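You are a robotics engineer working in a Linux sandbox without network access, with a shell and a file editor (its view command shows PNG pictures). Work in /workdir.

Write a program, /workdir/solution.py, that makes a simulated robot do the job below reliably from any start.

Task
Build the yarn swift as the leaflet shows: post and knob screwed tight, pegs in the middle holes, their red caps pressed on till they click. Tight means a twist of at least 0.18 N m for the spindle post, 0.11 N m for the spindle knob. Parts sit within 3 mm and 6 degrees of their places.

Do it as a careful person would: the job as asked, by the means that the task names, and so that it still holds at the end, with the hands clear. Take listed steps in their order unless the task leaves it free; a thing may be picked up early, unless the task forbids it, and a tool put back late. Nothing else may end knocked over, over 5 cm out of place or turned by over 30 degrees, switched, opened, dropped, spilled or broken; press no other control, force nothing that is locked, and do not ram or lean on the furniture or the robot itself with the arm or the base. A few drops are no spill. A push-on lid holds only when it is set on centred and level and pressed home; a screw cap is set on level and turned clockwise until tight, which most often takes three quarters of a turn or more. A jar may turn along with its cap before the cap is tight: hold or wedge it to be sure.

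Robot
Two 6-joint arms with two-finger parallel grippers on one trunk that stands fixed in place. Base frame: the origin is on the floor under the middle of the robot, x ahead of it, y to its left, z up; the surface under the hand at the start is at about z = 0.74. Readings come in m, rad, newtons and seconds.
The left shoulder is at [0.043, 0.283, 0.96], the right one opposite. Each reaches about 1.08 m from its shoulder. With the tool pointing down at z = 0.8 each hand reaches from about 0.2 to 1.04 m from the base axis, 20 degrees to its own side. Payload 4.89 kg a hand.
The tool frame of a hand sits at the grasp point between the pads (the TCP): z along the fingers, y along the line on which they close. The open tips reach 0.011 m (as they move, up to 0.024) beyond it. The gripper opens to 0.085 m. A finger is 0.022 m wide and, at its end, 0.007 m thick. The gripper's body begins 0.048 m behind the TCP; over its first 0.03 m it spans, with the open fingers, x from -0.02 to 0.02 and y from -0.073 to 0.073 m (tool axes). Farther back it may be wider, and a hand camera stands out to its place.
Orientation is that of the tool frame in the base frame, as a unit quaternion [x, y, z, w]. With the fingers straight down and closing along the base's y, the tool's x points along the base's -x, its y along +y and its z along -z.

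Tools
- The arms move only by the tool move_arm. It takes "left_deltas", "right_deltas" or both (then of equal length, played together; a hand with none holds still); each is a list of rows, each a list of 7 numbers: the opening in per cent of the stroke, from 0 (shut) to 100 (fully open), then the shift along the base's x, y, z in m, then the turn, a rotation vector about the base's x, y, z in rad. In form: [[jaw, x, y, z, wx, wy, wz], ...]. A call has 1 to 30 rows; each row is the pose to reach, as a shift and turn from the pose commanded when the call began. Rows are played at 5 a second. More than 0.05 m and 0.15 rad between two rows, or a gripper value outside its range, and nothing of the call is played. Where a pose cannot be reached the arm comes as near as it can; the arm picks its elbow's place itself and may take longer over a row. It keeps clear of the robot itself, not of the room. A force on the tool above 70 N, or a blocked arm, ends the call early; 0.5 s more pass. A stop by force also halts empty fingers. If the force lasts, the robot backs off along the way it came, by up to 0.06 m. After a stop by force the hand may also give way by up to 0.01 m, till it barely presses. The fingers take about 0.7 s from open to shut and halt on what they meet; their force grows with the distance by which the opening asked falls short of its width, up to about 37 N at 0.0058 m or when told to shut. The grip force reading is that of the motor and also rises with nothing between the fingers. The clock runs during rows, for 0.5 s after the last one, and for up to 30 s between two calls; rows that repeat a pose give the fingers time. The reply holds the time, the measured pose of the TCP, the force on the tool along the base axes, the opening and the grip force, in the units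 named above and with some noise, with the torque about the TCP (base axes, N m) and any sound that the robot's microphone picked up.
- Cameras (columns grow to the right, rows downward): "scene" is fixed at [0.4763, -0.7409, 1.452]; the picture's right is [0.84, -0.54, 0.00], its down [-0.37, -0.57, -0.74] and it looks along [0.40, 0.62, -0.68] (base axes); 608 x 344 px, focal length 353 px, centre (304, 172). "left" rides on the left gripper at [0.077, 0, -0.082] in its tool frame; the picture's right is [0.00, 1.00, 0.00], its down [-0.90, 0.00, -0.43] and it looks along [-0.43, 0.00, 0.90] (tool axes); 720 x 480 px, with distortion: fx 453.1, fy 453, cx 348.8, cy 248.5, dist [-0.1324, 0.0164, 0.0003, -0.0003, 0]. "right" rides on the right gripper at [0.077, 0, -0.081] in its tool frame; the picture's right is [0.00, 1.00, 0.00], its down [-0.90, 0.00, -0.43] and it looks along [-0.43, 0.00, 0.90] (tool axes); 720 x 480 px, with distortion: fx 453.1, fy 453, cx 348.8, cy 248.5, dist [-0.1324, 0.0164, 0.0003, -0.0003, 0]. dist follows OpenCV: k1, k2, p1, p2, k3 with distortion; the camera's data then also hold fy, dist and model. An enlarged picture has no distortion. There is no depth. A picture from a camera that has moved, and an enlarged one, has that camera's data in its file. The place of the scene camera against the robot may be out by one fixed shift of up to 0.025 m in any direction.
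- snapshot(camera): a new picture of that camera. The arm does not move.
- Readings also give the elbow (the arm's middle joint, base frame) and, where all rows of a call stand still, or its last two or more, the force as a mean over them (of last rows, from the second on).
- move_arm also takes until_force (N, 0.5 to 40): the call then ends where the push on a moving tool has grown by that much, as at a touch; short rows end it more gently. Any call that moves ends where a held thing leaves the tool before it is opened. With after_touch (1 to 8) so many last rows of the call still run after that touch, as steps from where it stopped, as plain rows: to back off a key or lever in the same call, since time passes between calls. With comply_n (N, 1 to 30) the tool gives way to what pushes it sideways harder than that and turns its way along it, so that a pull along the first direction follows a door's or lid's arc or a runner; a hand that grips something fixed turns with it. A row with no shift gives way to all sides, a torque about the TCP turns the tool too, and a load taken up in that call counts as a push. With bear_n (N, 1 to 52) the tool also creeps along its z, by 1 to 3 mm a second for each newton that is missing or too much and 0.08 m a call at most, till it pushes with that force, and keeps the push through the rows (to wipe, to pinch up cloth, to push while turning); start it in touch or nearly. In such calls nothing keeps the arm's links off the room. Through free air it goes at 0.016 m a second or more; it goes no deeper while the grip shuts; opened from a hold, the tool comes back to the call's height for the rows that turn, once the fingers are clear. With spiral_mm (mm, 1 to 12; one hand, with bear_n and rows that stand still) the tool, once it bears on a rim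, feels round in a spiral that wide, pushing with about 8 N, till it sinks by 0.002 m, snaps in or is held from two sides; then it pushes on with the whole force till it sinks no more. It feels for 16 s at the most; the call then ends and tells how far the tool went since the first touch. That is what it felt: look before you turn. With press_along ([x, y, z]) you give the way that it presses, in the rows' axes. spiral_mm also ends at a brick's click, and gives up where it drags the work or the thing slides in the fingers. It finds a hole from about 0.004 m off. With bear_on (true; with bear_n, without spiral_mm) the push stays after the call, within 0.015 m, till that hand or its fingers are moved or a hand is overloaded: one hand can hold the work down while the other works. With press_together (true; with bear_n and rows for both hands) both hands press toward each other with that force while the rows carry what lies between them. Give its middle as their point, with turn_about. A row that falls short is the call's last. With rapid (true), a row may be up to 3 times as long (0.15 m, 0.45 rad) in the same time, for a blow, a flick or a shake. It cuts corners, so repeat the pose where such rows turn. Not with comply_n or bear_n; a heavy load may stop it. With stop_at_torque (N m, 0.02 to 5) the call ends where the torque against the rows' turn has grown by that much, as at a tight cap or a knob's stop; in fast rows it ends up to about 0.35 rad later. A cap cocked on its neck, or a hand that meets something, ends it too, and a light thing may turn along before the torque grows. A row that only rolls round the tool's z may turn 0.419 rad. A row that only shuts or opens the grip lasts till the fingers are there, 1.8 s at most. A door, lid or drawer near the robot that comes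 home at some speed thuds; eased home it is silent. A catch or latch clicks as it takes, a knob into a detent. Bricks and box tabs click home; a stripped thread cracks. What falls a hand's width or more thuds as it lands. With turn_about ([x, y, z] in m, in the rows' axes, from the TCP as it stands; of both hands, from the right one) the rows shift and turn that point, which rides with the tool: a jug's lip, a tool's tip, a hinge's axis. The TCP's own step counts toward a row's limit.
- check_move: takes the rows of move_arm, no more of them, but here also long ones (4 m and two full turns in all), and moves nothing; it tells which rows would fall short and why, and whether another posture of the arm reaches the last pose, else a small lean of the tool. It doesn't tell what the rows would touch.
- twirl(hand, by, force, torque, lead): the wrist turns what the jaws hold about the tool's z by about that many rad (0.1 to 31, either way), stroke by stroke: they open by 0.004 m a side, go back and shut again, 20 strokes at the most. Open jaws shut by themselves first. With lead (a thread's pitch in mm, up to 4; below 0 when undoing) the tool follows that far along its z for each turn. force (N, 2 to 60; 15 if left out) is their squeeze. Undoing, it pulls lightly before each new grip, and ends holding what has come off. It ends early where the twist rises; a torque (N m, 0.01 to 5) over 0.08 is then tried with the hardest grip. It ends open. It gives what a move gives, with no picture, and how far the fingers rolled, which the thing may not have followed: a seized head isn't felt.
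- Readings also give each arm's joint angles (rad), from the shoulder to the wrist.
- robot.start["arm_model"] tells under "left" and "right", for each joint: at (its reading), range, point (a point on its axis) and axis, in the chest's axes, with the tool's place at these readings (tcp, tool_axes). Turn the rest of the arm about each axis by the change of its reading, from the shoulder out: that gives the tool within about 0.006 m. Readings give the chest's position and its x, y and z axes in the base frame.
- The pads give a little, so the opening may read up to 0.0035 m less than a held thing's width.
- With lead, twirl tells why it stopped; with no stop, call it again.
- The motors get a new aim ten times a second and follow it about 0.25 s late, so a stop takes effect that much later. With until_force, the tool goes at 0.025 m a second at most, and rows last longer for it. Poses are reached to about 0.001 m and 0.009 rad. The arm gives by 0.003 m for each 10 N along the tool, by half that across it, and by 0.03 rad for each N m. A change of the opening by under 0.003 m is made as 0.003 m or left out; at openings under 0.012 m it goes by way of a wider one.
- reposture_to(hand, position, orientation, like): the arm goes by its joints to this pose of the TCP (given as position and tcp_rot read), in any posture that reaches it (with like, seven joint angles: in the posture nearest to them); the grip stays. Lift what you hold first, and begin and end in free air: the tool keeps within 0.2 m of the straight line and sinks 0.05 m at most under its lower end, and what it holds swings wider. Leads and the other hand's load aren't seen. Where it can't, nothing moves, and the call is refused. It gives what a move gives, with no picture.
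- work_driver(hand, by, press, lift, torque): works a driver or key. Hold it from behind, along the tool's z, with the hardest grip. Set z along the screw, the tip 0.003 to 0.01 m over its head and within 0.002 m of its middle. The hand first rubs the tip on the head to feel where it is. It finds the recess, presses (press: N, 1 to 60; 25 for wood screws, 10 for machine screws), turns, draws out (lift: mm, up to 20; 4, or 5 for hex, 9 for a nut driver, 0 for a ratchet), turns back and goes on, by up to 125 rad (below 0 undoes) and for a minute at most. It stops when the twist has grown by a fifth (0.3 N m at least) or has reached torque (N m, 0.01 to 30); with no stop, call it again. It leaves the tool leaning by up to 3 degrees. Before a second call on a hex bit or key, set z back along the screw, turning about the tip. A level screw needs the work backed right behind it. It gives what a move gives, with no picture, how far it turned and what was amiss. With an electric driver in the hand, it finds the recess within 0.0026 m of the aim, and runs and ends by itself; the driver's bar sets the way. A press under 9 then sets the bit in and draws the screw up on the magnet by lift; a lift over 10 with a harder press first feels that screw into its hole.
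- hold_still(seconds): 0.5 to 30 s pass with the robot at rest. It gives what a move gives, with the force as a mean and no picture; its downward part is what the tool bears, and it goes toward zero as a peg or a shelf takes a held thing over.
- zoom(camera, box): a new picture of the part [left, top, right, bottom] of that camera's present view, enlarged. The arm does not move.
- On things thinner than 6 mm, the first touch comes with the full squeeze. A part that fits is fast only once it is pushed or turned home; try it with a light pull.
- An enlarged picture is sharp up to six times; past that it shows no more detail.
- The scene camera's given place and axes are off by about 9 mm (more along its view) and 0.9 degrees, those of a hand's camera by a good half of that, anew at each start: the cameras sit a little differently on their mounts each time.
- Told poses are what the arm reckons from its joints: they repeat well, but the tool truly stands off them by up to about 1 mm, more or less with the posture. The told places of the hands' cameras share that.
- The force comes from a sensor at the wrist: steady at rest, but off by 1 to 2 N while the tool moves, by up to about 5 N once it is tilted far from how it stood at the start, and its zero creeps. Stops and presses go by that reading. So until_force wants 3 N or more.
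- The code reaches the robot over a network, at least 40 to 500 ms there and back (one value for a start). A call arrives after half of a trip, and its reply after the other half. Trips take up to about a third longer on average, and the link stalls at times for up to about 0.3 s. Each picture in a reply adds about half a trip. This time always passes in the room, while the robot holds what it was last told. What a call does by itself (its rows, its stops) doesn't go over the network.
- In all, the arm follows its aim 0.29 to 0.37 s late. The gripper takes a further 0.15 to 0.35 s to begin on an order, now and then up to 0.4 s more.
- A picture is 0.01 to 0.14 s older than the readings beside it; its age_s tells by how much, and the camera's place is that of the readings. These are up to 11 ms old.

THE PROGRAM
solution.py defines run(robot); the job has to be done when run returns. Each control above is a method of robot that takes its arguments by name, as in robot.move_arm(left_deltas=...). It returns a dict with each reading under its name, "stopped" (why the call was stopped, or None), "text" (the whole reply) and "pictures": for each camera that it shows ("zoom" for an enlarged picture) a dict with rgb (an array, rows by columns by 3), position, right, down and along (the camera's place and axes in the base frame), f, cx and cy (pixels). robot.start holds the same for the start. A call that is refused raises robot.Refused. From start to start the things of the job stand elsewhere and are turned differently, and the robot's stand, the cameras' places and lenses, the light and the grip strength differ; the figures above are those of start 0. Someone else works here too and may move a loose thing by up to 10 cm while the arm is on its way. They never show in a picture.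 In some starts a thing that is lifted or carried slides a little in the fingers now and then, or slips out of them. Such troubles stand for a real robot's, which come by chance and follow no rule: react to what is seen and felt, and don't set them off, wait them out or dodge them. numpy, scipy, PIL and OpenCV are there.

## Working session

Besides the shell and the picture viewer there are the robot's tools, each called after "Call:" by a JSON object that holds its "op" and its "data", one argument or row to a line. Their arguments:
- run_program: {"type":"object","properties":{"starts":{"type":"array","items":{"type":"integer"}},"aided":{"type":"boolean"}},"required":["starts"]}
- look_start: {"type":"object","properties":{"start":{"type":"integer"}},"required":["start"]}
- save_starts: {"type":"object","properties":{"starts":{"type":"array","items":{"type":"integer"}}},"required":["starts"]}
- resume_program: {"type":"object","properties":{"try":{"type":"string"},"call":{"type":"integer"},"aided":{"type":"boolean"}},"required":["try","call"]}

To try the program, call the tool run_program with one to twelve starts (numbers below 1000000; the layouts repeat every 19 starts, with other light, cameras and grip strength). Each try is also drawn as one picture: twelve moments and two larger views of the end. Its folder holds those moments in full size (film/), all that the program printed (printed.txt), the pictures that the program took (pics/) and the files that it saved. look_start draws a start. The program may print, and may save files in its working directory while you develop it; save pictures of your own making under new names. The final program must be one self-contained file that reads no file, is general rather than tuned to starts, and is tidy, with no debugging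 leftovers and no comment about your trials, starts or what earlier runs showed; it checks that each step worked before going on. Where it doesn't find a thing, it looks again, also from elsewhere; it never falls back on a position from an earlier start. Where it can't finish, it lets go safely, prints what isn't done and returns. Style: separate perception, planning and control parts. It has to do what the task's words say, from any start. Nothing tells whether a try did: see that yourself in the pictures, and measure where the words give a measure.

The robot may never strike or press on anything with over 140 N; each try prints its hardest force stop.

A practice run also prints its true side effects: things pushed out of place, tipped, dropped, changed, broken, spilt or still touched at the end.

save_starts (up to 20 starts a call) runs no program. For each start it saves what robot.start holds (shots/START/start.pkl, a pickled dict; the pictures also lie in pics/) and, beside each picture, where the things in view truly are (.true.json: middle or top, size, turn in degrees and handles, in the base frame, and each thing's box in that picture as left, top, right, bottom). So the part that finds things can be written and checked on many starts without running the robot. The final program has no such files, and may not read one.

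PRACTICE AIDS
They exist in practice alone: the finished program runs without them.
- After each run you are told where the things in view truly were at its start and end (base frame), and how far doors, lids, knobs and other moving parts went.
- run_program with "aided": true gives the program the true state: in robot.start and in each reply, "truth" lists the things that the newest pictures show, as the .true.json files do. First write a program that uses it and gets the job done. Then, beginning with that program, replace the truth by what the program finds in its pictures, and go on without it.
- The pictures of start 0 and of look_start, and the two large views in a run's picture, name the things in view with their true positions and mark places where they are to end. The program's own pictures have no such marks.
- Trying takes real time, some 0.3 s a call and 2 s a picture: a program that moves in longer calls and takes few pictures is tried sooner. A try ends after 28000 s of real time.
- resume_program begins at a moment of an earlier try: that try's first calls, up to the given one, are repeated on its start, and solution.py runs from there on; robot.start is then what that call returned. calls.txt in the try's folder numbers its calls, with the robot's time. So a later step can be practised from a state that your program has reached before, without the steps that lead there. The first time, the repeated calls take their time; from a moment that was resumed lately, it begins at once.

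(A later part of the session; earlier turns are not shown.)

```bash
cd /workdir && cat src/d_control.py && cat src/e_job.py
```

```text
# ======================================================================================
# Control
# ======================================================================================

ROLL_RANGE = 2.8
THREAD_PITCH = 1 * MM


class Dropped(Trouble):
    """What a hand held has left it."""


class Hand:
    """One arm with its gripper and camera."""

    def __init__(self, robot, side):
        self.robot, self.side, self.arm = robot, side, Arm(side)
        self.mount = np.zeros(6)
        self.load, self.grasp = None, None
        self.read(robot.start)
        self.opening = min(self.width, JAW_STROKE)
        self.forget_aim()
        self.first_picture, self.first_tool = robot.start["pictures"][side], self.tool

    # Readings

    def read(self, reply):
        self.reply = reply
        self.tool = pose(reply[self.side + "_position"], Rotation.from_quat(reply[self.side + "_tcp_rot"]).as_matrix())
        self.force = np.array(reply[self.side + "_contact_force"])
        self.torque = np.array(reply[self.side + "_wrist_torque"])
        self.width = reply[self.side + "_width"]
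        if self.load is not None:
            self.load.frame = self.tool @ inverse(self.grasp.tool)
        return reply

    def forget_aim(self):
        """Rows count from the commanded pose; where a call has moved that, take the measured one."""
        self.aim, self.aim_readings = self.tool.copy(), 1

    def refine_aim(self):
        """After a move through free air the measured pose tells a little more of the commanded one."""
        self.aim_readings = min(self.aim_readings + 1, 10)
        step = self.row_to(self.tool, self.aim)
        share = 1 if np.linalg.norm(step[:3]) > 3 * MM or np.linalg.norm(step[3:]) > 0.03 else 1 / self.aim_readings
        self.aim = pose(self.aim[:3, 3] + step[:3] * share, turn(step[3:], share) @ self.aim[:3, :3])

    @property
    def posture(self):
        posture = self.arm.posture(self.tool, 0.6)
        if posture is None:
            raise Trouble(f"the {self.side} arm is in an unknown posture")
        return posture

    def carried(self):
        """Spheres for the gripper and its load, in the tool frame."""
        spheres = [hand_spheres(round(self.width, 3))]
        if self.load is not None:
            spheres.append(placed_spheres(self.load.kind, inverse(self.grasp.tool)))
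        return np.vstack(spheres)

    # Pictures

    def view_of(self, picture):
        return View(picture, self.mount, [solid.placed(self.tool) for solid in finger_solids(self.width)])

    def snapshot(self):
        return self.view_of(self.robot.snapshot(camera=self.side)["pictures"][self.side])

    def close_up(self, point, radius):
        """An enlarged picture of a ball about a point."""
        lens = View(self.first_picture, self.mount)
        local = to_world(self.first_tool, to_local(self.tool, point))
        half = np.clip(radius * lens.pixels_per_metre(local), lens.size[1] / 12, lens.size[1] / 2 - 1)
        half = half * lens.size / lens.size[1]
        middle = np.clip(lens.project(local), half, lens.size - half)
        corners = np.rint(np.concatenate([middle - half, middle + half])).astype(int).tolist()
        return self.view_of(self.robot.zoom(camera=self.side, box=corners)["pictures"]["zoom"])

    # Moves

    @staticmethod
    def row_to(tool, origin):
        return np.concatenate([tool[:3, 3] - origin[:3, 3], Rotation.from_matrix(tool[:3, :3] @ origin[:3, :3].T).as_rotvec()])

    def play(self, tools, **options):
        """Move through tool poses in one call; tell why it stopped early, if it did."""
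        jaw = float(np.clip(100 * self.opening / JAW_STROKE, 0, 100))
        rows = [[jaw, *self.row_to(tool, self.aim).tolist()] for tool in tools]
        reply = self.read(self.robot.move_arm(**{self.side + "_deltas": rows}, **options))
        if reply["stopped"] and "on the row's line" in reply["stopped"]:
            line = tools[-1][:3, 3] - self.aim[:3, 3]
            self.aim = shifted(self.aim, line * ((self.tool[:3, 3] - self.aim[:3, 3]) @ line) / (line @ line + 1e-12))
        elif reply["stopped"] or {"bear_n", "comply_n"} & set(options):
            self.forget_aim()
        else:
            self.aim = tools[-1].copy()
        self.check_load()
        return reply["stopped"]

    def check_load(self):
        if self.load is not None and self.width < self.grasp.width - 5 * MM:
            part, self.load = self.load, None
            part.state = "lost"
            raise Dropped(f"the {part.kind} left the {self.side} hand")

    def follow(self, stops):
        """Go through postures in free air."""
        step, angle = (0.02, 0.08) if self.load is not None else (0.036, 0.125)
        postures = [p for a, b in zip(stops, stops[1:]) for p in self.arm.sweep(a, b, step, angle)]
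        postures = [(stops[0] + postures[0]) / 2, *postures[:-1], (postures[-1] + ([stops[0]] + postures)[-2]) / 2, *[postures[-1]] * 2]
        for first in range(0, len(postures), 20):
            stopped = self.play([self.arm.tool(posture) for posture in postures[first:first + 20]])
            if stopped:
                raise Trouble(f"the {self.side} arm was stopped: {stopped}")
        self.refine_aim()

    def slide(self, goal, step=0.012, **options):
        """Go to a pose in a straight line; tell why the move stopped early, if it did."""
        row = self.row_to(goal, self.aim)
        count = min(int(max(np.linalg.norm(row[:3]) / step, np.linalg.norm(row[3:]) / 0.08)) + 1, 29)
        tools = [pose(self.aim[:3, 3] + row[:3] * share, turn(row[3:], share) @ self.aim[:3, :3])
                 for share in np.linspace(0, 1, count + 1)[1:]]
        return self.play(tools + tools[-1:], **options)

    def set_jaws(self, opening):
        self.opening = opening
        self.play([self.aim] * 2)

    def close_on(self, part, grasp):
        """Shut the fingers on a part; tell whether they found its width."""
        self.set_jaws(max(grasp.width - 8 * MM, 0.0))
        if not -4 * MM < self.width - grasp.width < 2 * MM:
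            return False
        pads = np.array([0, 0, finger_reach(grasp.width) - 0.01])
        change = inverse(self.tool) @ part.frame @ grasp.tool
        rotation = turn((0, 1, 0), np.arctan2(change[0, 2], change[2, 2]))
        between_pads = pose(to_world(change, pads) * (1, 0, 1) - rotation @ pads, rotation)
        self.load, self.grasp, part.state = part, grasp, "held"
        self.hold_at(self.tool @ between_pads @ inverse(grasp.tool))
        return True

    def hold_at(self, frame):
        self.load.frame, self.grasp = frame, replace(self.grasp, tool=inverse(frame) @ self.tool)

    def let_go(self, state, play=0.009):
        part, self.load = self.load, None
        self.set_jaws(self.grasp.width + play)
        part.state = state

    def back_off(self, height):
        """Rise after a push, which leaves the commanded pose unknown, and learn that pose anew."""
        self.slide(shifted(self.aim, UP * height))
        self.forget_aim()

    def roll_to(self, roll, step, **options):
        """Turn about the tool's own axis; tell why the turn stopped early, if it did."""
        angle = roll - self.posture[5]
        angles = np.linspace(0, angle, min(int(abs(angle) / step) + 2, 30))[1:]
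        return self.play([self.aim @ upright(0, 0, 0, a) for a in (*angles, angle)], **options)

    def regrip(self, point, roll):
        """Open, turn the wrist to a roll and shut again with the tool at a point."""
        self.set_jaws(self.grasp.width + 0.01)
        self.back_off(8 * MM)
        self.roll_to(roll, 0.4)
        self.refine_aim()
        self.slide(pose(point, self.aim[:3, :3]))
        self.set_jaws(self.grasp.width - 8 * MM)

    def screw(self, run, twist):
        """Screw down what the fingers hold, by about 'run', until it resists with a twist.

        The push during each stroke pins the work to the table.  Tells how far the part went.
        """
        start, travel = self.tool[:3, 3], 0.0
        while travel < run + 3 * MM:
            roll = self.posture[5]
            stopped = self.roll_to(ROLL_RANGE, 0.2, bear_n=8, stop_at_torque=0.08)
            travel += (self.posture[5] - roll) / (2 * np.pi) * THREAD_PITCH
            note(" stroke", bool(stopped), travel * 1000, (self.tool[:3, 3] - start) * 1000, self.force, self.torque)
            self.regrip(start - UP * travel, -1.0 if stopped else -ROLL_RANGE)
            if stopped:
                stopped = self.roll_to(0.7, 0.06, bear_n=12, stop_at_torque=twist)
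                travel += (self.posture[5] + 1.0) / (2 * np.pi) * THREAD_PITCH
                note(" tighten", stopped, self.posture[5] + 1, travel * 1000, (self.tool[:3, 3] - start) * 1000, self.force, self.torque)
                if stopped and "torque" in stopped:
                    return travel
                self.regrip(start - UP * travel, -ROLL_RANGE)
        raise Trouble("the thread does not come tight")


# ======================================================================================
# The job
# ======================================================================================

SURVEY_STOPS = ((0.62, 0.50, 0.0), (0.78, 0.50, 0.1), (0.78, 0.14, 0.1), (0.62, 0.14, 0.0))
WALLS = [box((0.2, -1.0, 0.5), (1.6, -0.82, 2.0)), box((1.38, -1.0, 0.5), (1.6, 1.0, 2.0))]


class Workshop:
    """What is known of the table, and the ways to look at it and to move things on it."""

    def __init__(self, robot):
        self.robot = robot
        self.hands = {side: Hand(robot, side) for side in ("left", "right")}
        self.arms = [hand.arm for hand in self.hands.values()]
        kinds = list(BARS) + ["post", "spacer", "knob", "rack", "holder"] + ["washer"] * 2 + ["peg", "cap"] * 4
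        self.parts = [Part(kind) for kind in kinds]
        self.leaflet, self.table_edge = None, 0.5
        self.steps = leaflet_steps()
        self.seats = [seat for step in self.steps for seat in step]
        self.base = self.rotor = None

    def all_of(self, kind):
        return [part for part in self.parts if part.kind == kind]

    def one(self, kind):
        return self.all_of(kind)[0]

    def solids(self, without=()):
        solids = [] if self.leaflet is None else [self.leaflet]
        for part in self.parts:
            if part.state not in ("lost", "held") and part not in without:
                solids += part.solids()
        return solids

    def room(self, without=()):
        return Room(self.solids(without) + WALLS, self.table_edge)

    def other(self, hand):
        return self.hands["left" if hand.side == "right" else "right"]

    # Moving

    def travel(self, hand, tool, opening=None, parking=True):
        """Take a hand through free air to a pose."""
        goal = hand.arm.posture(tool, 0.05)
        if goal is None:
            raise Trouble(f"a pose is out of the {hand.side} arm's reach")
        room, other = self.room(), self.other(hand)
        self.park(other) if parking else None
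        room.solids += arm_as_solids(other.arm, other.posture, other.width)
        carried = hand.carried()
        if opening is not None:
            carried = np.vstack([carried, hand_spheres(round(opening, 3))])
        stops = room.route(hand.arm, hand.posture, goal, carried)
        if stops is None:
            raise Trouble(f"no free way for the {hand.side} arm")
        if opening is not None:
            hand.opening = opening
        hand.follow(stops)

    def park(self, hand):
        rest = pose((0.50, 0.52 * hand.arm.sign, 1.10), TOOL_DOWN)
        if np.linalg.norm(hand.tool[:3, 3] - rest[:3, 3]) > 0.02:
            self.travel(hand, rest, parking=False)

    # Looking

    def survey_views(self):
        """Wide pictures of the whole table, for each hand."""
        views = {}
        for hand in self.hands.values():
            views[hand.side] = []
            for x, y, tilt in SURVEY_STOPS:
                self.travel(hand, pose((x, y * hand.arm.sign, 1.17), tool_rotation(0, tilt)), JAW_STROKE)
                views[hand.side].append(hand.snapshot())
        return views

    def calibrate(self, hand, washers):
        """Look at the washers from several sides to learn how the hand's camera sits."""
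        middle = (washers[0][:3, 3] + washers[1][:3, 3]) / 2
        bearing = hand.arm.bearing(middle)
        views = []
        for lean, tilt, roll, distance, aside in ((0, 0, 0, 0.24, 0.10), (0, 0, 0, 0.24, -0.10), (0.35, 0, 0, 0.15, 0),
                                                  (0, 0, 1.5, 0.14, 0), (0, 0, 0, 0.14, 0), (0, 0, -1.5, 0.14, 0),
                                                  (-0.35, 0, 0, 0.15, 0), (0, 0.25, 0, 0.18, 0)):
            for slant in np.arange(0, 0.8, 0.1):
                rotation = tool_rotation(bearing, slant + tilt) @ turn((1, 0, 0), lean) @ turn(UP, roll)
                tool = pose(middle - rotation @ (0.02, aside, distance), rotation)
                if (posture_cost(hand.arm, tool) or np.inf) < 0.6:
                    self.travel(hand, tool)
                    views.append(hand.close_up(middle, 0.062))
                    break
        mount, washers, support = calibrate(views, washers, hand.mount)
        if support < 0.5:
            raise Trouble(f"the {hand.side} camera could not be calibrated")
        hand.mount = mount
        return washers, support

    def first_look(self):
        views = self.survey_views()
        washers = find_washers(views["left"] + views["right"])
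        if len(washers) < 2:
            raise Trouble("the washers were not found")
        for hand in reversed(self.hands.values()):
            washers, support = self.calibrate(hand, washers)
            note(hand.side, hand.mount * 1000, [w[:3, 3] * 1000 for w in washers], support)
            for view in views[hand.side]:
                view.mount_on(hand.mount)
        views = views["left"] + views["right"]
        self.table_edge, self.leaflet = find_table_edge(views), find_leaflet(views)
        for part, frame in zip(self.all_of("washer"), washers):
            part.frame, part.state = frame, "loose"
        holder = self.one("holder")
        holder.frame, holder.state = upright(*(washers[0] + washers[1])[:2, 3] / 2), "fixed"
        rack = self.one("rack")
        rack.frame, rack.state = find_rack(views, self.solids()), "fixed"
        for part, frame in zip(self.all_of("peg"), rack_seats(rack.frame)):
            part.frame, part.state = frame, "loose"
        self.find_lost(views)

    def find_lost(self, views):
        known = self.solids()
        top = TopView(views, known)
        for kinds, materials in ((list(BARS)[:2], [DARK_WOOD]), (list(BARS)[2:], [LIGHT_WOOD, WHITE])):
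            lost = [kind for kind in kinds if self.one(kind).state == "lost"]
            for kind, frame in find_bars(top, views, lost, materials, known).items():
                self.one(kind).frame, self.one(kind).state = frame, "loose"
        for kind in SMALL_PARTS:
            for part in self.all_of(kind):
                if part.state == "lost":
                    part.frame = find_small(top, views, kind, known)
                    part.state = "lost" if part.frame is None else "loose"

    def survey(self):
        """Look over the whole table again and bring up to date what is known of it."""
        views = [view for views in self.survey_views().values() for view in views]
        self.inspect_swift(views)
        for part in self.parts:
            if part.state == "loose":
                fit = fit_shape(views, alone(part.kind), part.frame, ON_TABLE, self.solids([part]))
                note("  check", part.kind, (fit.frame - part.frame)[:3, 3] * 1000, fit.support, fit.count)
                if fit.support < 0.4 and fit.count > 20:
                    part.state = "lost"
                elif flat_distance(fit.frame, part.frame) > 2 * MM:
                    part.frame = fit.frame
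        self.find_lost(views)
        note("survey", [(p.kind, p.state) for p in self.parts if p.state == "lost"])

    def load_solids(self, hand):
        return [] if hand.load is None else hand.load.solids()

    def inspect(self, hand, part):
        """Fit a loose part's pose from close by; a part that is not there counts as lost."""
        solids = SHAPES[part.kind].solids
        ends = [solid.frame[2, 3] + side * solid.half[2] for solid in solids for side in (-1, 1)]
        middle = to_world(part.frame, (0, 0, (min(ends) + max(ends)) / 2))
        views = [hand.close_up(middle, max(np.ptp(ends) / 2 + 0.01, 0.035))]
        if part.kind in BARS:
            views.append(hand.snapshot())
        fit = fit_shape(views, alone(part.kind), part.frame, ON_TABLE, self.solids([part]), search=6 * MM, reach=2 * MM)
        note("inspect", part.kind, (fit.frame - part.frame)[:3, 3] * 1000, fit.support, fit.count)
        if fit.support < 0.45:
            part.state = "lost"
            raise Trouble(f"the {part.kind} is not where it was")
        part.frame = fit.frame

    def inspect_load(self, hand):
        """Look how the load sits between the fingers."""
        part = hand.load
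        views = [hand.close_up(to_world(part.frame, (0, 0, GRIPS[part.kind][1])), 0.06 if part.kind in ("peg", "post") else 0.03)]
        if part.kind in BARS:
            views.append(hand.snapshot())
        axes = hand.tool[:3, :3]
        fit = fit_shape(views, alone(part.kind), part.frame, (3 * MM, 1 * MM, 3 * MM, 0.01, 0.05, 0.01), axes=axes, reach=2 * MM)
        slip = Hand.row_to(fit.frame, part.frame) @ np.kron(np.eye(2), axes)
        note("in hand", part.kind, slip * 1000, fit.support, fit.count)
        if abs(slip[2]) < 1.5 * MM and abs(slip[4]) < (0.1 if part.kind == "cap" else 0.03):
            fit = fit_shape(views, alone(part.kind), part.frame, (2 * MM, 1 * MM, 0, 0, 0.005 if part.kind in BARS else 0, 0.01), axes=axes, reach=2 * MM)
            note("   firm", Hand.row_to(fit.frame, part.frame) @ np.kron(np.eye(2), axes) * 1000, fit.support)
        if fit.support > 0.5:
            hand.hold_at(fit.frame)

    def place_of(self, seat):
        return (self.rotor if seat.turns else self.base) @ seat.place

    def built(self, turns):
        return [seat for seat in self.seats if seat.part is not None and seat.turns == turns]

    def move_swift(self, base, rotor):
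        self.base, self.rotor = base, rotor
        for seat in self.built(False) + self.built(True):
            seat.part.frame = self.place_of(seat)

    def inspect_swift(self, views, load=()):
        """Fit the base and the arms to pictures."""
        for turns in (False, True):
            seats = self.built(turns)
            if not seats:
                self.move_swift(self.base, self.base)
                continue
            others = self.solids([seat.part for seat in seats]) + list(load)
            frame = self.rotor if turns else self.base
            fit = fit_shape(views, [(SHAPES[seat.kind], seat.place) for seat in seats], frame,
                            (MM, MM, 0, 0, 0, 0.1) if turns else ON_TABLE, others, reach=4 * MM)
            note("swift", turns, (fit.frame - frame)[:3, 3] * 1000, wrap(yaw_of(fit.frame) - yaw_of(frame)), fit.support, fit.count)
            if fit.support > 0.4:
                self.move_swift(*((self.base, fit.frame) if turns else (fit.frame, shifted(self.rotor, (fit.frame - frame)[:3, 3]))))

    def inspect_seat(self, hand, seat):
        """The pose that the held part has to take, from a close look at what it goes onto."""
        load = self.load_solids(hand)
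        self.inspect_swift([hand.snapshot()], load)
        place = self.place_of(seat)
        spread = (2 * MM, 2 * MM, 0, 0, 0, 0)
        if seat.kind == "upper base":
            target, spread = self.one("lower base"), (2 * MM, 2 * MM, 0, 0, 0, 0.002)
        elif seat.kind == "post":
            target = self.one("lower base")
        elif seat.kind == "peg":
            target = min((self.one(k) for k in ("lower arm", "upper arm")), key=lambda arm: abs(to_local(arm.frame, place[:3, 3])[1]))
            spread = (2 * MM, 2 * MM, 2 * MM, 0, 0, 0.01)
        elif seat.kind == "cap":
            target, spread = min(self.all_of("peg"), key=lambda peg: flat_distance(peg.frame, place)), (3 * MM, 3 * MM, MM, 0.02, 0.02, 0)
        else:
            target = self.one("post")
        shape = STUD if seat.kind == "post" else SHAPES[target.kind]
        mouth = place[:3, 3] + UP * (0 if seat.kind == "peg" else seat.entry - 5 * MM)
        view = hand.close_up(mouth, 0.035 if seat.kind == "upper base" else 0.02)
        others = self.solids([target]) + load
        fit = fit_shape([view], [(shape, inverse(place) @ target.frame)], place, spread, others, search=3 * MM, reach=1.5 * MM)
        note("seat", seat.kind, (fit.frame - place)[:3, 3] * 1000, fit.support, fit.count)
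        if fit.support < 0.4:
            raise Trouble(f"the seat of the {seat.kind} is not where it was")
        return pose(fit.frame[:3, 3], place[:3, :3])

    # Handling

    def pick(self, part, transfer):
        """Take a part as planned and lift it."""
        hand, grasp = self.hands[transfer.arm.side], transfer.grasp
        note("pick", part.kind, hand.side, grasp.cost, transfer.cost, part.frame[:3, 3], hand.arm.posture(part.frame @ grasp.tool))
        self.travel(hand, hover_over(hand.arm, part.frame @ grasp.tool, HOVER), grasp.opening)
        self.inspect(hand, part)
        tool = part.frame @ grasp.tool
        hand.slide(hover_over(hand.arm, tool, 0.03))
        stopped = hand.slide(tool, 5 * MM, until_force=8)
        note(" down", stopped, (hand.tool - tool)[:3, 3] * 1000)
        if stopped or not hand.close_on(part, grasp):
            hand.set_jaws(grasp.opening)
            hand.slide(hover_over(hand.arm, tool, HOVER))
            part.state = "lost"
            raise Trouble(f"the {part.kind} could not be gripped")
        note(" closed", hand.width * 1000, hand.force)
        hand.slide(hover_over(hand.arm, tool, HOVER))
        self.inspect_load(hand)
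        return hand

    def lower(self, hand, goal, start, force=4, step=2 * MM):
        """Bring the load down onto a pose from a height; tell how far above it the load ended."""
        hand.slide(shifted(goal @ hand.grasp.tool, UP * start))
        note(" above", (hand.load.frame - goal)[:3, 3] * 1000)
        stopped = hand.slide(shifted(goal @ hand.grasp.tool, -UP * 3 * MM), step, until_force=force)
        note(" lowered", bool(stopped), (hand.load.frame - goal)[:3, 3] * 1000, hand.force, hand.torque)
        return hand.load.frame[2, 3] - goal[2, 3]

    def release(self, hand, state, frame):
        part = hand.load
        hand.let_go(state)
        part.frame = frame
        hand.slide(hover_over(hand.arm, hand.aim, HOVER))
        hand.refine_aim()

    def set_down(self, hand, goal):
        self.travel(hand, hover_over(hand.arm, goal @ hand.grasp.tool, 0.04))
        self.inspect_load(hand)
        self.lower(hand, goal, 6 * MM)
        self.release(hand, "loose", shifted(goal, (hand.load.frame - goal)[:3, 3] * (1, 1, 0)))


TILTS = (0.0, 0.15, -0.15, 0.3, -0.3)
WIDE_TILTS = TILTS + (0.45, -0.45, 0.6, -0.6, 0.72)
TWISTS = {"post": 0.26, "knob": 0.17}
BAR_OFFSETS = (0.0, 0.038, -0.038, 0.055, -0.055)


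class Builder(Workshop):
    """The steps of the leaflet."""

    def grasps_to_seat(self, part):
        if part.frame[2, 2] < 0.9:
            return []
        if part.kind in BARS:
            return upright_grasps(part.kind, TILTS, BAR_OFFSETS[1:])
        return upright_grasps(part.kind, TILTS[:1] if part.kind in ("post", "knob") else TILTS)

    def grasps_to_table(self, part):
        if part.frame[2, 2] < 0.9:
            return lying_grasps(part, (0.6, 0.7, 0.8, 0.9, 1.0))
        return upright_grasps(part.kind, WIDE_TILTS, BAR_OFFSETS if part.kind in BARS else (0.0,))

    def put_by(self, part):
        """Move a part to a free spot, standing as it should."""
        def poses_at(x, y):
            return [upright(x, y, yaw=yaw) for yaw in (np.arange(6) * np.pi / 6 if part.kind in BARS else [0.0])]

        arms = self.arms[1:] if part.kind == "cap" else self.arms
        solids = self.solids([part]) + seat_solids([s for s in self.seats if s.kind in BARS], self.base)
        spots = free_spots(part.kind, poses_at, part.frame[:3, 3], arms, solids, self.table_edge)
        goals = [(twin, cost) for frame, cost in spots for twin in twins(part.kind, frame)]
        transfer = plan_transfer(self.arms, self.room([part]), part.frame, self.grasps_to_table(part), goals)
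        if transfer is None:
            raise Trouble(f"no way to move the {part.kind}")
        self.set_down(self.pick(part, transfer), transfer.goal)

    def lay_base(self, seat):
        part = self.one(seat.kind)
        fixed = [self.leaflet] + [s for p in self.parts if p.kind in ("holder", "washer", "rack", "peg") for s in p.solids()]
        loose = [p for p in self.parts if p.state == "loose" and p is not part]
        if self.base is None:
            self.base = self.rotor = choose_site(self.arms, self.seats, fixed, loose, self.table_edge)
            note("site", self.base[:3, 3], yaw_of(self.base))
        for other in loose:
            if clearance(seat_spheres(self.seats[:2], self.base), other.solids()) < 0.025:
                self.put_by(other)
        goals = [(twin, 0.0) for twin in twins(part.kind, self.base)]
        transfer = plan_transfer(self.arms, self.room([part]), part.frame, self.grasps_to_table(part), goals)
        if transfer is None:
            raise Trouble("no way to lay the lower base")
        self.set_down(self.pick(part, transfer), transfer.goal)
        seat.part, part.state = part, "built"
        self.move_swift(part.frame, part.frame)

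    def plan_step(self, seats):
        """The best loose part, free seat and transfer for a step, or None."""
        options = []
        for part, seat in itertools.product(self.all_of(seats[0].kind), seats):
            if part.state == "loose" and seat.part is None:
                goals = [(twin, 0.0) for twin in twins(part.kind, self.place_of(seat))]
                transfer = plan_transfer(self.arms, self.room([part]), part.frame, self.grasps_to_seat(part), goals, seat.entry + 0.02)
                if transfer is not None:
                    options.append((part, seat, transfer))
        return min(options, key=lambda option: option[2].cost, default=None)

    def bring(self, hand, seat, goal):
        """Take the load over its seat and look at both; give the pose that it has to take."""
        twin = inverse(self.place_of(seat)) @ goal
        tool = shifted(goal @ hand.grasp.tool, UP * (seat.entry + 0.02))
        asides = [(0, 0.06, 0), (0, -0.06, 0)] if seat.kind in BARS else [(-0.03, 0, 0), (-0.015, 0, 0), (0, 0, 0)]
        room = self.room()
        for aside in asides:
            look = shifted(tool, tool[:3, :3] @ aside * (1, 1, 0))
            if room.gap_along(hand.arm, [look, tool], hand.carried()) > 5 * MM:
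                break
        self.travel(hand, look)
        self.inspect_load(hand)
        goal = self.inspect_seat(hand, seat) @ twin
        hand.slide(shifted(goal @ hand.grasp.tool, UP * (seat.entry + 0.02)))
        return goal

    def fit_part(self, seats):
        plan = self.plan_step(seats)
        if plan is None:
            self.put_by(next(part for part in self.all_of(seats[0].kind) if part.state == "loose"))
            return
        part, seat, transfer = plan
        hand = self.pick(part, transfer)
        goal = self.bring(hand, seat, transfer.goal)
        self.seat_part(hand, seat, goal)

    def seat_part(self, hand, seat, goal):
        part = hand.load
        short = self.lower(hand, goal, seat.entry + 4 * MM)
        enough = {"post": 7.5, "knob": 7.5, "cap": 6.5}.get(part.kind, 1.5) * MM
        for _ in range(2):
            if short > enough:
                stopped = hand.play([hand.aim] * 5, bear_n=8, spiral_mm=3)
                short = part.frame[2, 3] - goal[2, 3]
                note(" spiral", stopped, (part.frame - goal)[:3, 3] * 1000, hand.force, hand.torque)
        if part.kind in TWISTS:
            if short > enough:
                raise Trouble(f"the {part.kind} missed its thread")
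            hand.load = None
            hand.screw(short, TWISTS[part.kind])
            hand.load = part
        elif part.kind == "cap":
            save_state(self)
            for force in (10, 20, 30, 40, 50):
                hand.play([hand.aim] * 8, bear_n=force)
                note(" press", force, (hand.load.frame - goal)[:3, 3] * 1000, hand.force, hand.torque)
                if any("click" in str(v) for v in hand.reply["text"].split("\n")):
                    break
        elif short > 1.5 * MM:
            raise Trouble(f"the {part.kind} did not go home")
        seat.part = part
        self.release(hand, "built", self.place_of(seat))

    def advance(self):
        """Do the next thing; tell whether anything was left to do."""
        for seats in self.steps:
            if any(seat.part is None for seat in seats):
                self.lay_base(seats[0]) if seats[0].kind == "lower base" else self.fit_part(seats)
                return True
        return False
```

```bash
cd /workdir && cat src/b_perception.py
```

```text
# ======================================================================================
# Perception
# ======================================================================================

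OFF_TABLE, TABLE, RED, BRASS, DARK_WOOD, LIGHT_WOOD, WHITE, GREY, OTHER = range(9)


class View:
    """One picture with its camera; 'mount' corrects the camera's told place and axes."""

    def __init__(self, picture, mount=np.zeros(6), fingers=()):
        self.rgb = picture["rgb"]
        self.fingers = list(fingers)
        self.focal = np.array([picture["f"], picture.get("fy", picture["f"])])
        self.centre = np.array([picture["cx"], picture["cy"]])
        self.size = np.array(self.rgb.shape[1::-1])
        self.lens = np.zeros(5) if picture.get("dist") is None else np.array(picture["dist"])
        left, _, right = np.linalg.svd(np.column_stack([picture[k] for k in ("right", "down", "along")]))
        self.told = pose(picture["position"], left @ right)
        self.mount_on(mount)
        self._tensors, self._materials = {}, None

    def mount_on(self, mount):
        self.frame = self.told @ pose(mount[:3], Rotation.from_rotvec(mount[3:6]).as_matrix())
        self.eye = self.frame[:3, 3]

    def project(self, points):
        local = to_local(self.frame, points)
        depth = np.maximum(local[..., 2], 0.01)
        x, y = np.clip(local[..., 0] / depth, -1.4, 1.4), np.clip(local[..., 1] / depth, -1.4, 1.4)
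        k1, k2, p1, p2, k3 = self.lens
        r2 = x * x + y * y
        gain = 1 + r2 * (k1 + r2 * (k2 + r2 * k3))
        bent = np.stack([x * gain + 2 * p1 * x * y + p2 * (r2 + 2 * x * x),
                         y * gain + 2 * p2 * x * y + p1 * (r2 + 2 * y * y)], -1)
        return bent * self.focal + self.centre

    def pixels_per_metre(self, points):
        return self.focal[0] / np.maximum(to_local(self.frame, points)[..., 2], 0.01)

    def sees(self, points, solids=(), margin=-0.4 * MM, finger_margin=2 * MM):
        pixels = self.project(points)
        seen = ((pixels > 4) & (pixels < self.size - 5)).all(-1) & (to_local(self.frame, points)[..., 2] > 0.03)
        for solid, grown in [(s, finger_margin) for s in self.fingers] + [(s, margin) for s in solids]:
            seen[seen] = ~solid.hides(self.eye, points[seen], grown)
        return seen

    def colours(self, blur):
        """Redness, blueness and brightness, as logarithms: light and shade only shift them."""
        logs = np.log(cv2.GaussianBlur(self.rgb.astype(np.float32), (0, 0), blur) + 8)
        return np.dstack([logs[..., 0] - logs[..., 1], logs[..., 2] - logs[..., 1], logs[..., 1]])

    def edge_strength(self, pixels, normals, blur=1.0):
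        """How fast the colour changes along the normals, scaled to the height of a step."""
        blur = max(1.0, round(float(blur) * 2) / 2)
        if blur not in self._tensors:
            colours = self.colours(blur) * np.float32([2.0, 1.3, 0.6])
            dx, dy = (cv2.Sobel(colours, cv2.CV_32F, i, 1 - i) * (blur + 1) / 4 for i in (1, 0))
            self._tensors[blur] = np.dstack([(dx * dx).sum(2), (dx * dy).sum(2), (dy * dy).sum(2)])
        pixels = pixels.astype(np.float32)
        tensor = cv2.remap(self._tensors[blur], pixels[..., 0], pixels[..., 1], cv2.INTER_LINEAR)
        nx, ny = normals[:, :1], normals[:, 1:]
        across = tensor[..., 0] * nx * nx + 2 * tensor[..., 1] * nx * ny + tensor[..., 2] * ny * ny
        along = tensor[..., 0] + tensor[..., 2] - across
        return np.sqrt(np.maximum(across - along, 0))

    def materials(self):
        """Label each pixel by its colour against the table's; only the table top is labelled."""
        if self._materials is None:
            colours = self.colours(0.8)
            green = (colours[..., 0] + colours[..., 1] < -0.22) & (colours[..., 1] < -0.05) & (colours[..., 0] < 0)
            labels = np.full(green.shape, OFF_TABLE, np.uint8)
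            if green.mean() > 0.03:
                labels[:] = OTHER
                red, blue, light = np.moveaxis(colours - np.median(colours[green], 0), -1, 0)
                labels[(red > 0.11) & (light > -0.15)] = LIGHT_WOOD
                labels[(red > 0.1) & (red < 0.28) & (blue > 0.05) & (light <= -0.15)] = GREY
                labels[(red > 0.05) & (red < 0.26) & (blue > 0.13) & (light > 0.05)] = WHITE
                labels[(red > 0.33) & (red + blue > 0.2) & (light < 0.08)] = DARK_WOOD
                labels[(red > 0.25) & (blue < -0.45)] = BRASS
                labels[red > 0.68] = RED
                labels[(np.abs(red) < 0.1) & (np.abs(blue) < 0.12)] = TABLE
                labels[~convex_cover(labels == TABLE, 3000)] = OFF_TABLE
            self._materials = labels
        return self._materials


def convex_cover(mask, least_area):
    """The convex hull of all large patches of a mask."""
    opened = cv2.morphologyEx(mask.astype(np.uint8), cv2.MORPH_OPEN, np.ones((5, 5), np.uint8))
    contours, _ = cv2.findContours(opened, cv2.RETR_EXTERNAL, cv2.CHAIN_APPROX_SIMPLE)
    large = [contour for contour in contours if cv2.contourArea(contour) > least_area]
    cover = np.zeros(mask.shape, np.uint8)
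    if large:
        cv2.fillConvexPoly(cover, cv2.convexHull(np.concatenate(large)), 1)
    return cover > 0


# --------------------------------------------------------------------------------------
# Fitting a shape's edges to pictures
# --------------------------------------------------------------------------------------

def circle_samples(x, z, radius, spacing):
    angles = np.linspace(0, 2 * np.pi, int(np.clip(2 * np.pi * radius / spacing, 20, 64)), endpoint=False)
    outward = np.column_stack([np.cos(angles), np.sin(angles), np.zeros_like(angles)])
    return outward * radius + (x, 0, z), np.cross(UP, outward), outward


def line_samples(start, end, spacing):
    length = np.linalg.norm(end - start)
    count = int(np.ceil(length / spacing))
    shares = (np.arange(count) + 0.5) / count
    return start + shares[:, None] * (end - start), np.tile((end - start) / length, (count, 1))


def profile_samples(profile, eye, spacing):
    """The contour of a turned surface as it is seen from the eye."""
    closed = np.vstack([[0, profile[0, 1]], profile, [0, profile[-1, 1]]])
    steps = np.diff(closed, axis=0)
    normals = np.column_stack([steps[:, 1], -steps[:, 0]])
    samples = []
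    for i, (radius, z) in enumerate(profile):
        points, tangents, outward = circle_samples(0, z, radius, spacing)
        facing = [((eye - points) * (outward * n[0] + UP * n[1])).sum(1) > 0 for n in normals[i:i + 2]]
        samples.append((points[facing[0] != facing[1]], tangents[facing[0] != facing[1]]))
    for (r0, z0), (r1, z1), (out, up) in zip(profile, profile[1:], normals[1:]):
        cosine = (out * r0 + up * (z0 - eye[2])) / (out * np.hypot(*eye[:2]) + 1e-12)
        if abs(cosine) < 1 and z1 - z0 > 1.5 * MM:
            for side in (-1, 1):
                outward = heading(np.arctan2(eye[1], eye[0]) + side * np.arccos(cosine))
                samples.append(line_samples(outward * r0 + UP * z0, outward * r1 + UP * z1, spacing))
    return samples


def visible_edges(view, members, frame, obstacles):
    """Points on the visible edges of shapes that sit at fixed offsets from a frame.

    Gives the points in that frame, their pixels and the edges' normals in the picture.
    """
    own, points, tangents, owners = [], [], [], []
    for shape, offset in members:
        eye = to_local(frame @ offset, view.eye)
        spacing = max(1.2 * MM, 2.5 * np.linalg.norm(eye) / view.focal[0])
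        samples = [(-1, line_samples(start, end, 3 * spacing)) for start, end in shape.lines]
        samples += [(-1, circle_samples(*rim, spacing)) for rim in shape.rims]
        for i, profile in enumerate(shape.profiles):
            samples += [(len(own) + i, sample) for sample in profile_samples(profile, eye, spacing)]
        for owner, sample in samples:
            points.append(to_world(offset, sample[0]))
            tangents.append(sample[1] @ offset[:3, :3].T)
            owners.append(np.full(len(sample[0]), owner))
        own += [solid.placed(frame @ offset) for solid in shape.solids]
    points, tangents, owners = np.concatenate(points), np.concatenate(tangents), np.concatenate(owners)
    seen = view.sees(to_world(frame, points), obstacles)
    for i, solid in enumerate(own):
        seen &= (owners == i) | ~solid.hides(view.eye, to_world(frame, points), -0.3 * MM)
    points, tangents = points[seen], tangents[seen]
    pixels = view.project(to_world(frame, points))
    along = view.project(to_world(frame, points + tangents * MM)) - pixels
    normals = along[:, ::-1] * (1, -1) / (np.linalg.norm(along, axis=1, keepdims=True) + 1e-9)
    return points, pixels, normals


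EDGE_FLOOR = 0.07


def match_edges(view, pixels, normals, reach):
    """The offset in pixels of the best edge along each normal, and whether there is one."""
    steps = np.linspace(-1, 1, int(np.clip(4 * reach.max(), 9, 61)))
    offsets = reach[:, None] * steps
    strength = view.edge_strength(pixels[:, None] + normals[:, None] * offsets[..., None], normals,
                                  np.median(reach) / 8)
    peaks = (strength[:, 1:-1] >= strength[:, :-2]) & (strength[:, 1:-1] >= strength[:, 2:])
    merit = peaks * np.minimum(strength[:, 1:-1], 0.6) * np.exp(-0.7 * steps[1:-1] ** 2)
    rows, best = np.arange(len(pixels)), merit.argmax(1) + 1
    before, at, after = (strength[rows, best + k] for k in (-1, 0, 1))
    fraction = 0.5 * (before - after) / np.minimum(before - 2 * at + after, -1e-9)
    found = (merit.max(1) > 0) & (at > EDGE_FLOOR)
    return reach * (steps[best] + np.clip(fraction, -1, 1) * (steps[1] - steps[0])), found


@dataclass
class Fit:
    frame: np.ndarray
    support: float      # share of the visible edges that the pictures confirm
    count: int


def search_shift(views, members, frame, obstacles, directions, reach):
    """Shift a frame within a plane to where the pictures show its edges best; also give the score."""
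    steps = np.linspace(-reach, reach, 25)
    shifts = np.array(list(itertools.product(steps, steps))) @ directions
    total, count = np.zeros(len(shifts)), 1
    for view in views:
        points, _, normals = visible_edges(view, members, frame, obstacles)
        if len(points):
            thin = slice(None, None, len(points) // 250 + 1)
            world = to_world(frame, points[thin])
            blur = np.median(view.pixels_per_metre(world)) * reach / 20
            strength = view.edge_strength(view.project(world[:, None] + shifts), normals[thin], blur)
            total, count = total + np.minimum(strength, 0.35).sum(0), count + len(world)
    return shifted(frame, shifts[total.argmax()]), total.max() / count


def fit_shape(views, members, frame, spread, obstacles=(), axes=np.eye(3), search=0.0, reach=3 * MM):
    """Fit the pose of shapes to the edges in pictures.

    spread tells how unsure the pose is: three shifts and three turns, along the given axes.
    """
    spread, prior = np.array(spread, float), frame
    free = spread > 0
    if search:
        plane = axes.T[np.argsort(-spread[:3], kind="stable")[:2]]
        frame, _ = search_shift(views, members, frame, obstacles, plane, search)
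    basis = np.kron(np.eye(2), axes)[:, free]
    support, count = 0.0, 0
    for reach in (reach, reach * 0.7, reach * 0.5, 1.0 * MM, 0.7 * MM, 0.7 * MM):
        rows, errors, sizes, count = [], [], [], 0
        for view in views:
            points, pixels, normals = visible_edges(view, members, frame, obstacles)
            if len(points) < 3:
                continue
            world = to_world(frame, points)
            scale = view.pixels_per_metre(world)
            offsets, found = match_edges(view, pixels, normals, np.maximum(reach * scale, 2.0))
            slope = np.column_stack([((view.project(world + step) - pixels) * normals).sum(1) / 1e-4
                                     for step in np.eye(3) * 1e-4])
            rows.append(np.hstack([slope, np.cross(world - frame[:3, 3], slope)])[found] @ basis)
            errors.append(offsets[found])
            sizes.append(np.maximum(0.25 * reach * scale, 0.5)[found])
            count += len(points)
        if sum(map(len, errors)) < 8:
            return Fit(frame, 0.0, count)
        rows, errors, sizes = np.concatenate(rows), np.concatenate(errors), np.concatenate(sizes)
        moved = np.concatenate([frame[:3, 3] - prior[:3, 3],
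                                Rotation.from_matrix(frame[:3, :3] @ prior[:3, :3].T).as_rotvec()]) @ basis
        stiffness = np.diag(spread[free] ** -2.0)
        step = np.zeros(free.sum())
        for _ in range(5):
            weights = min(1, 20 / len(errors)) / (sizes ** 2 + (errors - rows @ step) ** 2)
            step = np.linalg.solve((rows.T * weights) @ rows + stiffness, (rows.T * weights) @ errors - stiffness @ moved)
        change = basis @ step
        frame = pose(frame[:3, 3] + change[:3], Rotation.from_rotvec(change[3:]).as_matrix() @ frame[:3, :3])
        support = float((np.abs(errors - rows @ step) < 2.2 * sizes).sum() / count)
    return Fit(frame, support, count)


def alone(kind):
    return [(SHAPES[kind], np.eye(4))]


def lying(kind, x, y, yaw):
    """The pose of a turned part on its side, with the middle of its body at x, y."""
    body = max(SHAPES[kind].solids, key=lambda solid: solid.half[0])
    rotation = turn(UP, yaw) @ turn((0, 1, 0), np.pi / 2)
    return pose(np.array([x, y, TABLE_Z + body.half[0]]) - rotation @ body.frame[:3, 3], rotation)


ON_TABLE = (5 * MM, 5 * MM, 0, 0, 0, 0.1)


# --------------------------------------------------------------------------------------
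# Searching the table
# --------------------------------------------------------------------------------------

class TopView:
    """The materials on a level plane over the table, pooled from several views."""
    CELL = 2.5 * MM

    def __init__(self, views, obstacles=(), z=TABLE_Z + 0.016, xs=(0.45, 1.35), ys=(-0.85, 0.9)):
        grid = np.meshgrid(np.arange(*xs, self.CELL), np.arange(*ys, self.CELL), [z], indexing="ij")
        self.points = np.stack(grid, -1)[:, :, 0]
        votes = np.zeros(self.points.shape[:2] + (OTHER + 1,), np.float32)
        for view in views:
            seen = view.sees(self.points, obstacles, 3 * MM, 6 * MM)
            pixels = np.rint(view.project(self.points[seen])).astype(int)
            rays = self.points[seen] - view.eye
            steepness = (rays[:, 2] / np.linalg.norm(rays, axis=1)) ** 4
            votes[(*np.nonzero(seen), view.materials()[pixels[:, 1], pixels[:, 0]])] += steepness
        self.seen = votes.sum(2) > 0
        self.shares = votes / np.maximum(votes.sum(2, keepdims=True), 1e-6)

    def erase(self, solids, margin):
        """Take known things out of the further search."""
        for solid in solids:
            level = self.points.copy()
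            level[..., 2] = solid.frame[2, 3]
            self.shares[solid.distance(level) < margin] = 0

    def best_place(self, materials, length, width, ring=8 * MM):
        """Where a patch of this size fills best and its surround least: score, x, y and yaw.

        Without a width the patch is a disc as wide as length.
        """
        filled = self.shares[..., list(materials)].sum(2)
        count = int(np.hypot(length, width or 0) / 2 / self.CELL + ring / self.CELL) + 2
        x, y = np.mgrid[-count:count + 1, -count:count + 1] * self.CELL
        best = (-1.0, 0.0, 0.0, 0.0)
        for yaw in np.arange(0, np.pi, width / length / 2) if width else [0.0]:
            along, across = x * np.cos(yaw) + y * np.sin(yaw), y * np.cos(yaw) - x * np.sin(yaw)
            out = np.maximum(abs(along) - length / 2, abs(across) - width / 2) if width else np.hypot(x, y) - length / 2
            inside, around = out < 0, (out > 3 * MM) & (out < 3 * MM + ring)
            kernel = inside / inside.sum() - around / around.sum()
            score = cv2.filter2D(filled, -1, kernel.astype(np.float32), borderType=cv2.BORDER_CONSTANT)
            cell = np.unravel_index(score.argmax(), score.shape)
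            best = max(best, (float(score[cell]), *self.points[cell][:2], yaw))
        return best


def find_table_edge(views):
    """The x of the table's front edge."""
    top = TopView(views, z=TABLE_Z, ys=(-0.4, 0.4))
    return float(top.points[np.argmax(top.shares[..., TABLE].mean(1) > 0.4), 0, 0])


def find_leaflet(views):
    """The leaflet as a slab that leans back from its lower edge, or None."""
    top = TopView(views, z=TABLE_Z, xs=(0.8, 1.3), ys=(-0.65, 0.65))
    covered = (top.seen & (top.shares[..., TABLE] < 0.5)).astype(np.uint8)
    broad = cv2.morphologyEx(covered, cv2.MORPH_OPEN, cv2.getStructuringElement(cv2.MORPH_ELLIPSE, (31, 31)))
    paper = convex_cover(covered & cv2.dilate(broad, np.ones((9, 9), np.uint8)), 2000)
    if not paper.any():
        return None
    contour = cv2.findContours(paper.astype(np.uint8), cv2.RETR_EXTERNAL, cv2.CHAIN_APPROX_NONE)[0][0]
    corners = cv2.approxPolyDP(contour, 4, True)[:, 0]
    corners = top.points[corners[:, 1], corners[:, 0]]
    sides = [(a, b) for a, b in zip(corners, np.roll(corners, 1, 0)) if abs(a[1] - b[1]) > max(abs(a[0] - b[0]), 0.15)]
    if not sides:
        return None
    a, b = min(sides, key=lambda side: side[0][0] + side[1][0])
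    half = np.linalg.norm(b - a) / 2 + 0.015
    yaw = wrap(np.arctan2(b[1] - a[1], b[0] - a[0]) - np.pi / 2, np.pi)
    return box((0, -half, -0.15), (0.2, half, 0.32)).placed(pose((a + b) / 2, turn(UP, yaw) @ turn((0, 1, 0), 0.4)))


def find_washers(views):
    """Rough poses of the two washers on their holder."""
    top = TopView(views)
    frames = []
    for _ in range(2):
        score, x, y, _ = top.best_place([BRASS], 0.028, None)
        if score > 0.2:
            frames.append(upright(x, y, TABLE_Z + HOLDER_SEAT))
            top.erase([cylinder(0.03, 0, 0.01).placed(frames[-1])], 0)
    return frames


def fit_from_afar(views, kind, guesses, obstacles):
    """Fit the likeliest of several guesses to wide pictures and give the best fit."""
    scored = [search_shift(views, alone(kind), guess, obstacles, np.eye(3)[:2], 10 * MM) for guess in guesses]
    likeliest = sorted(scored, key=lambda pair: -pair[1])[:4]
    return max((fit_shape(views, alone(kind), frame, ON_TABLE, obstacles, reach=4 * MM) for frame, _ in likeliest),
               key=lambda fit: fit.support)


def notch_evidence(views, kind, frame, obstacles):
    """How strongly edges run across the top of a bar where an open notch would have them."""
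    _, width, height, notch = BARS[kind]
    marks = Shape([], [(np.array([x, -width / 3, height]), np.array([x, width / 3, height]))
                       for x in (-notch / 2, notch / 2)])
    strengths = [0.0]
    for view in views:
        points, pixels, normals = visible_edges(view, [(marks, np.eye(4))], frame, obstacles)
        if len(points) >= 4:
            across = pixels[:, None] + normals[:, None] * np.arange(-2, 2.1, 0.5)[:, None]
            strengths.append(view.edge_strength(across, normals).max(1).mean())
    return max(strengths)


def find_bars(top, views, kinds, material, obstacles):
    """Find those of a pair of bars that are named in kinds: a dict of their poses."""
    if not kinds:
        return {}
    frames = []
    for _ in kinds:
        score, x, y, yaw = top.best_place(material, *BARS[kinds[0]][:2])
        if score > 0.35:
            frames.append(fit_shape(views, alone(kinds[0]), upright(x, y, yaw=yaw), ON_TABLE, obstacles, reach=8 * MM).frame)
            top.erase(Part(kinds[0], frames[-1]).solids(), 7 * MM)
    frames.sort(key=lambda frame: -notch_evidence(views, kinds[0], frame, obstacles))
    if len(frames) < len(kinds):
        return {}
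    return {kind: fit_shape(views, alone(kind), frame, ON_TABLE, obstacles).frame for kind, frame in zip(kinds, frames)}


def find_rack(views, obstacles):
    """The pose of the peg rack, or None."""
    top = TopView(views, obstacles)
    score, x, y, yaw = top.best_place([GREY], *RACK_SIZE[:2])
    if score < 0.15:
        return None
    members = alone("rack") + [(SHAPES["peg"], seat) for seat in rack_seats(np.eye(4))]
    return fit_shape(views, members, upright(x, y, yaw=yaw), (0.02, 0.01, 0, 0, 0, 0.1), obstacles, search=0.025, reach=5 * MM).frame


def rack_seats(rack):
    return [rack @ pose(((i - 1.5) * RACK_PITCH, 0, RACK_SIZE[2])) for i in range(4)]


SMALL_PARTS = {"cap": ([RED], 0.024), "washer": ([BRASS], 0.028), "knob": ([DARK_WOOD], 0.031),
               "spacer": ([WHITE], 0.036), "post": ([LIGHT_WOOD, WHITE, GREY, OTHER], 0.036)}


def find_small(top, views, kind, obstacles):
    """The pose of one more small part of this kind on the table, or None."""
    materials, size = SMALL_PARTS[kind]
    for _ in range(3):
        score, x, y, _ = top.best_place(materials, size, None)
        if score < 0.2:
            break
        guesses = [upright(x, y)]
        if kind == "post":
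            guesses += [lying(kind, x, y, yaw) for yaw in np.arange(0, 2 * np.pi, np.pi / 18)]
        fit = fit_from_afar(views, kind, guesses, obstacles)
        top.erase([cylinder(size / 2, 0, 0.01).placed(upright(x, y))], 6 * MM)
        if fit.support > 0.4:
            return fit.frame
    return None


# --------------------------------------------------------------------------------------
# Calibrating a hand's camera
# --------------------------------------------------------------------------------------

def calibrate(views, washers, mount):
    """Find how a camera truly sits on its hand, from several views of the two washers.

    Gives the mount, the washers' poses and the share of their edges that agree with both.
    """
    values = np.concatenate([mount, *[frame[:3, 3] for frame in washers]])
    expected = np.concatenate([np.zeros(6), values[6:]])
    spread = np.array([6 * MM] * 3 + [0.01] * 3 + [0.02, 0.02, 0.001] * 2)
    support = 0.0
    for search, tolerance in ((12 * MM, 0.5 * MM), (3 * MM, 0.2 * MM), (0, 0.1 * MM)):
        matches, count = [], 1
        for view, i in itertools.product(views, (0, 1)):
            view.mount_on(values)
            frame = pose(values[6 + 3 * i:9 + 3 * i])
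            fit = fit_shape([view], alone("washer"), frame, (0.01, 0.01, 0, 0, 0, 0), search=search, reach=1.5 * MM)
            points, pixels, normals = visible_edges(view, alone("washer"), fit.frame, ())
            count += len(points)
            if fit.support > 0.4 and len(points) > 30:
                scale = view.pixels_per_metre(to_world(fit.frame, points))
                offsets, found = match_edges(view, pixels, normals, np.maximum(0.7 * MM * scale, 2.0))
                edges = pixels + normals * offsets[:, None]
                matches.append((view, i, points[found], edges[found], normals[found], scale[found]))

        def errors(values):
            rows = []
            for view, i, points, edges, normals, scale in matches:
                view.mount_on(values)
                pixels = view.project(points + values[6 + 3 * i:9 + 3 * i])
                rows.append(((edges - pixels) * normals).sum(1) / scale / tolerance)
            return np.concatenate(rows + [(values - expected) / spread])

        values = least_squares(errors, values, loss="soft_l1", x_scale=spread).x
        support = float((np.abs(errors(values)[:-12]) * tolerance < 0.5 * MM).sum() / count)
    return values[:6], [pose(values[6:9]), pose(values[9:12])], support
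```

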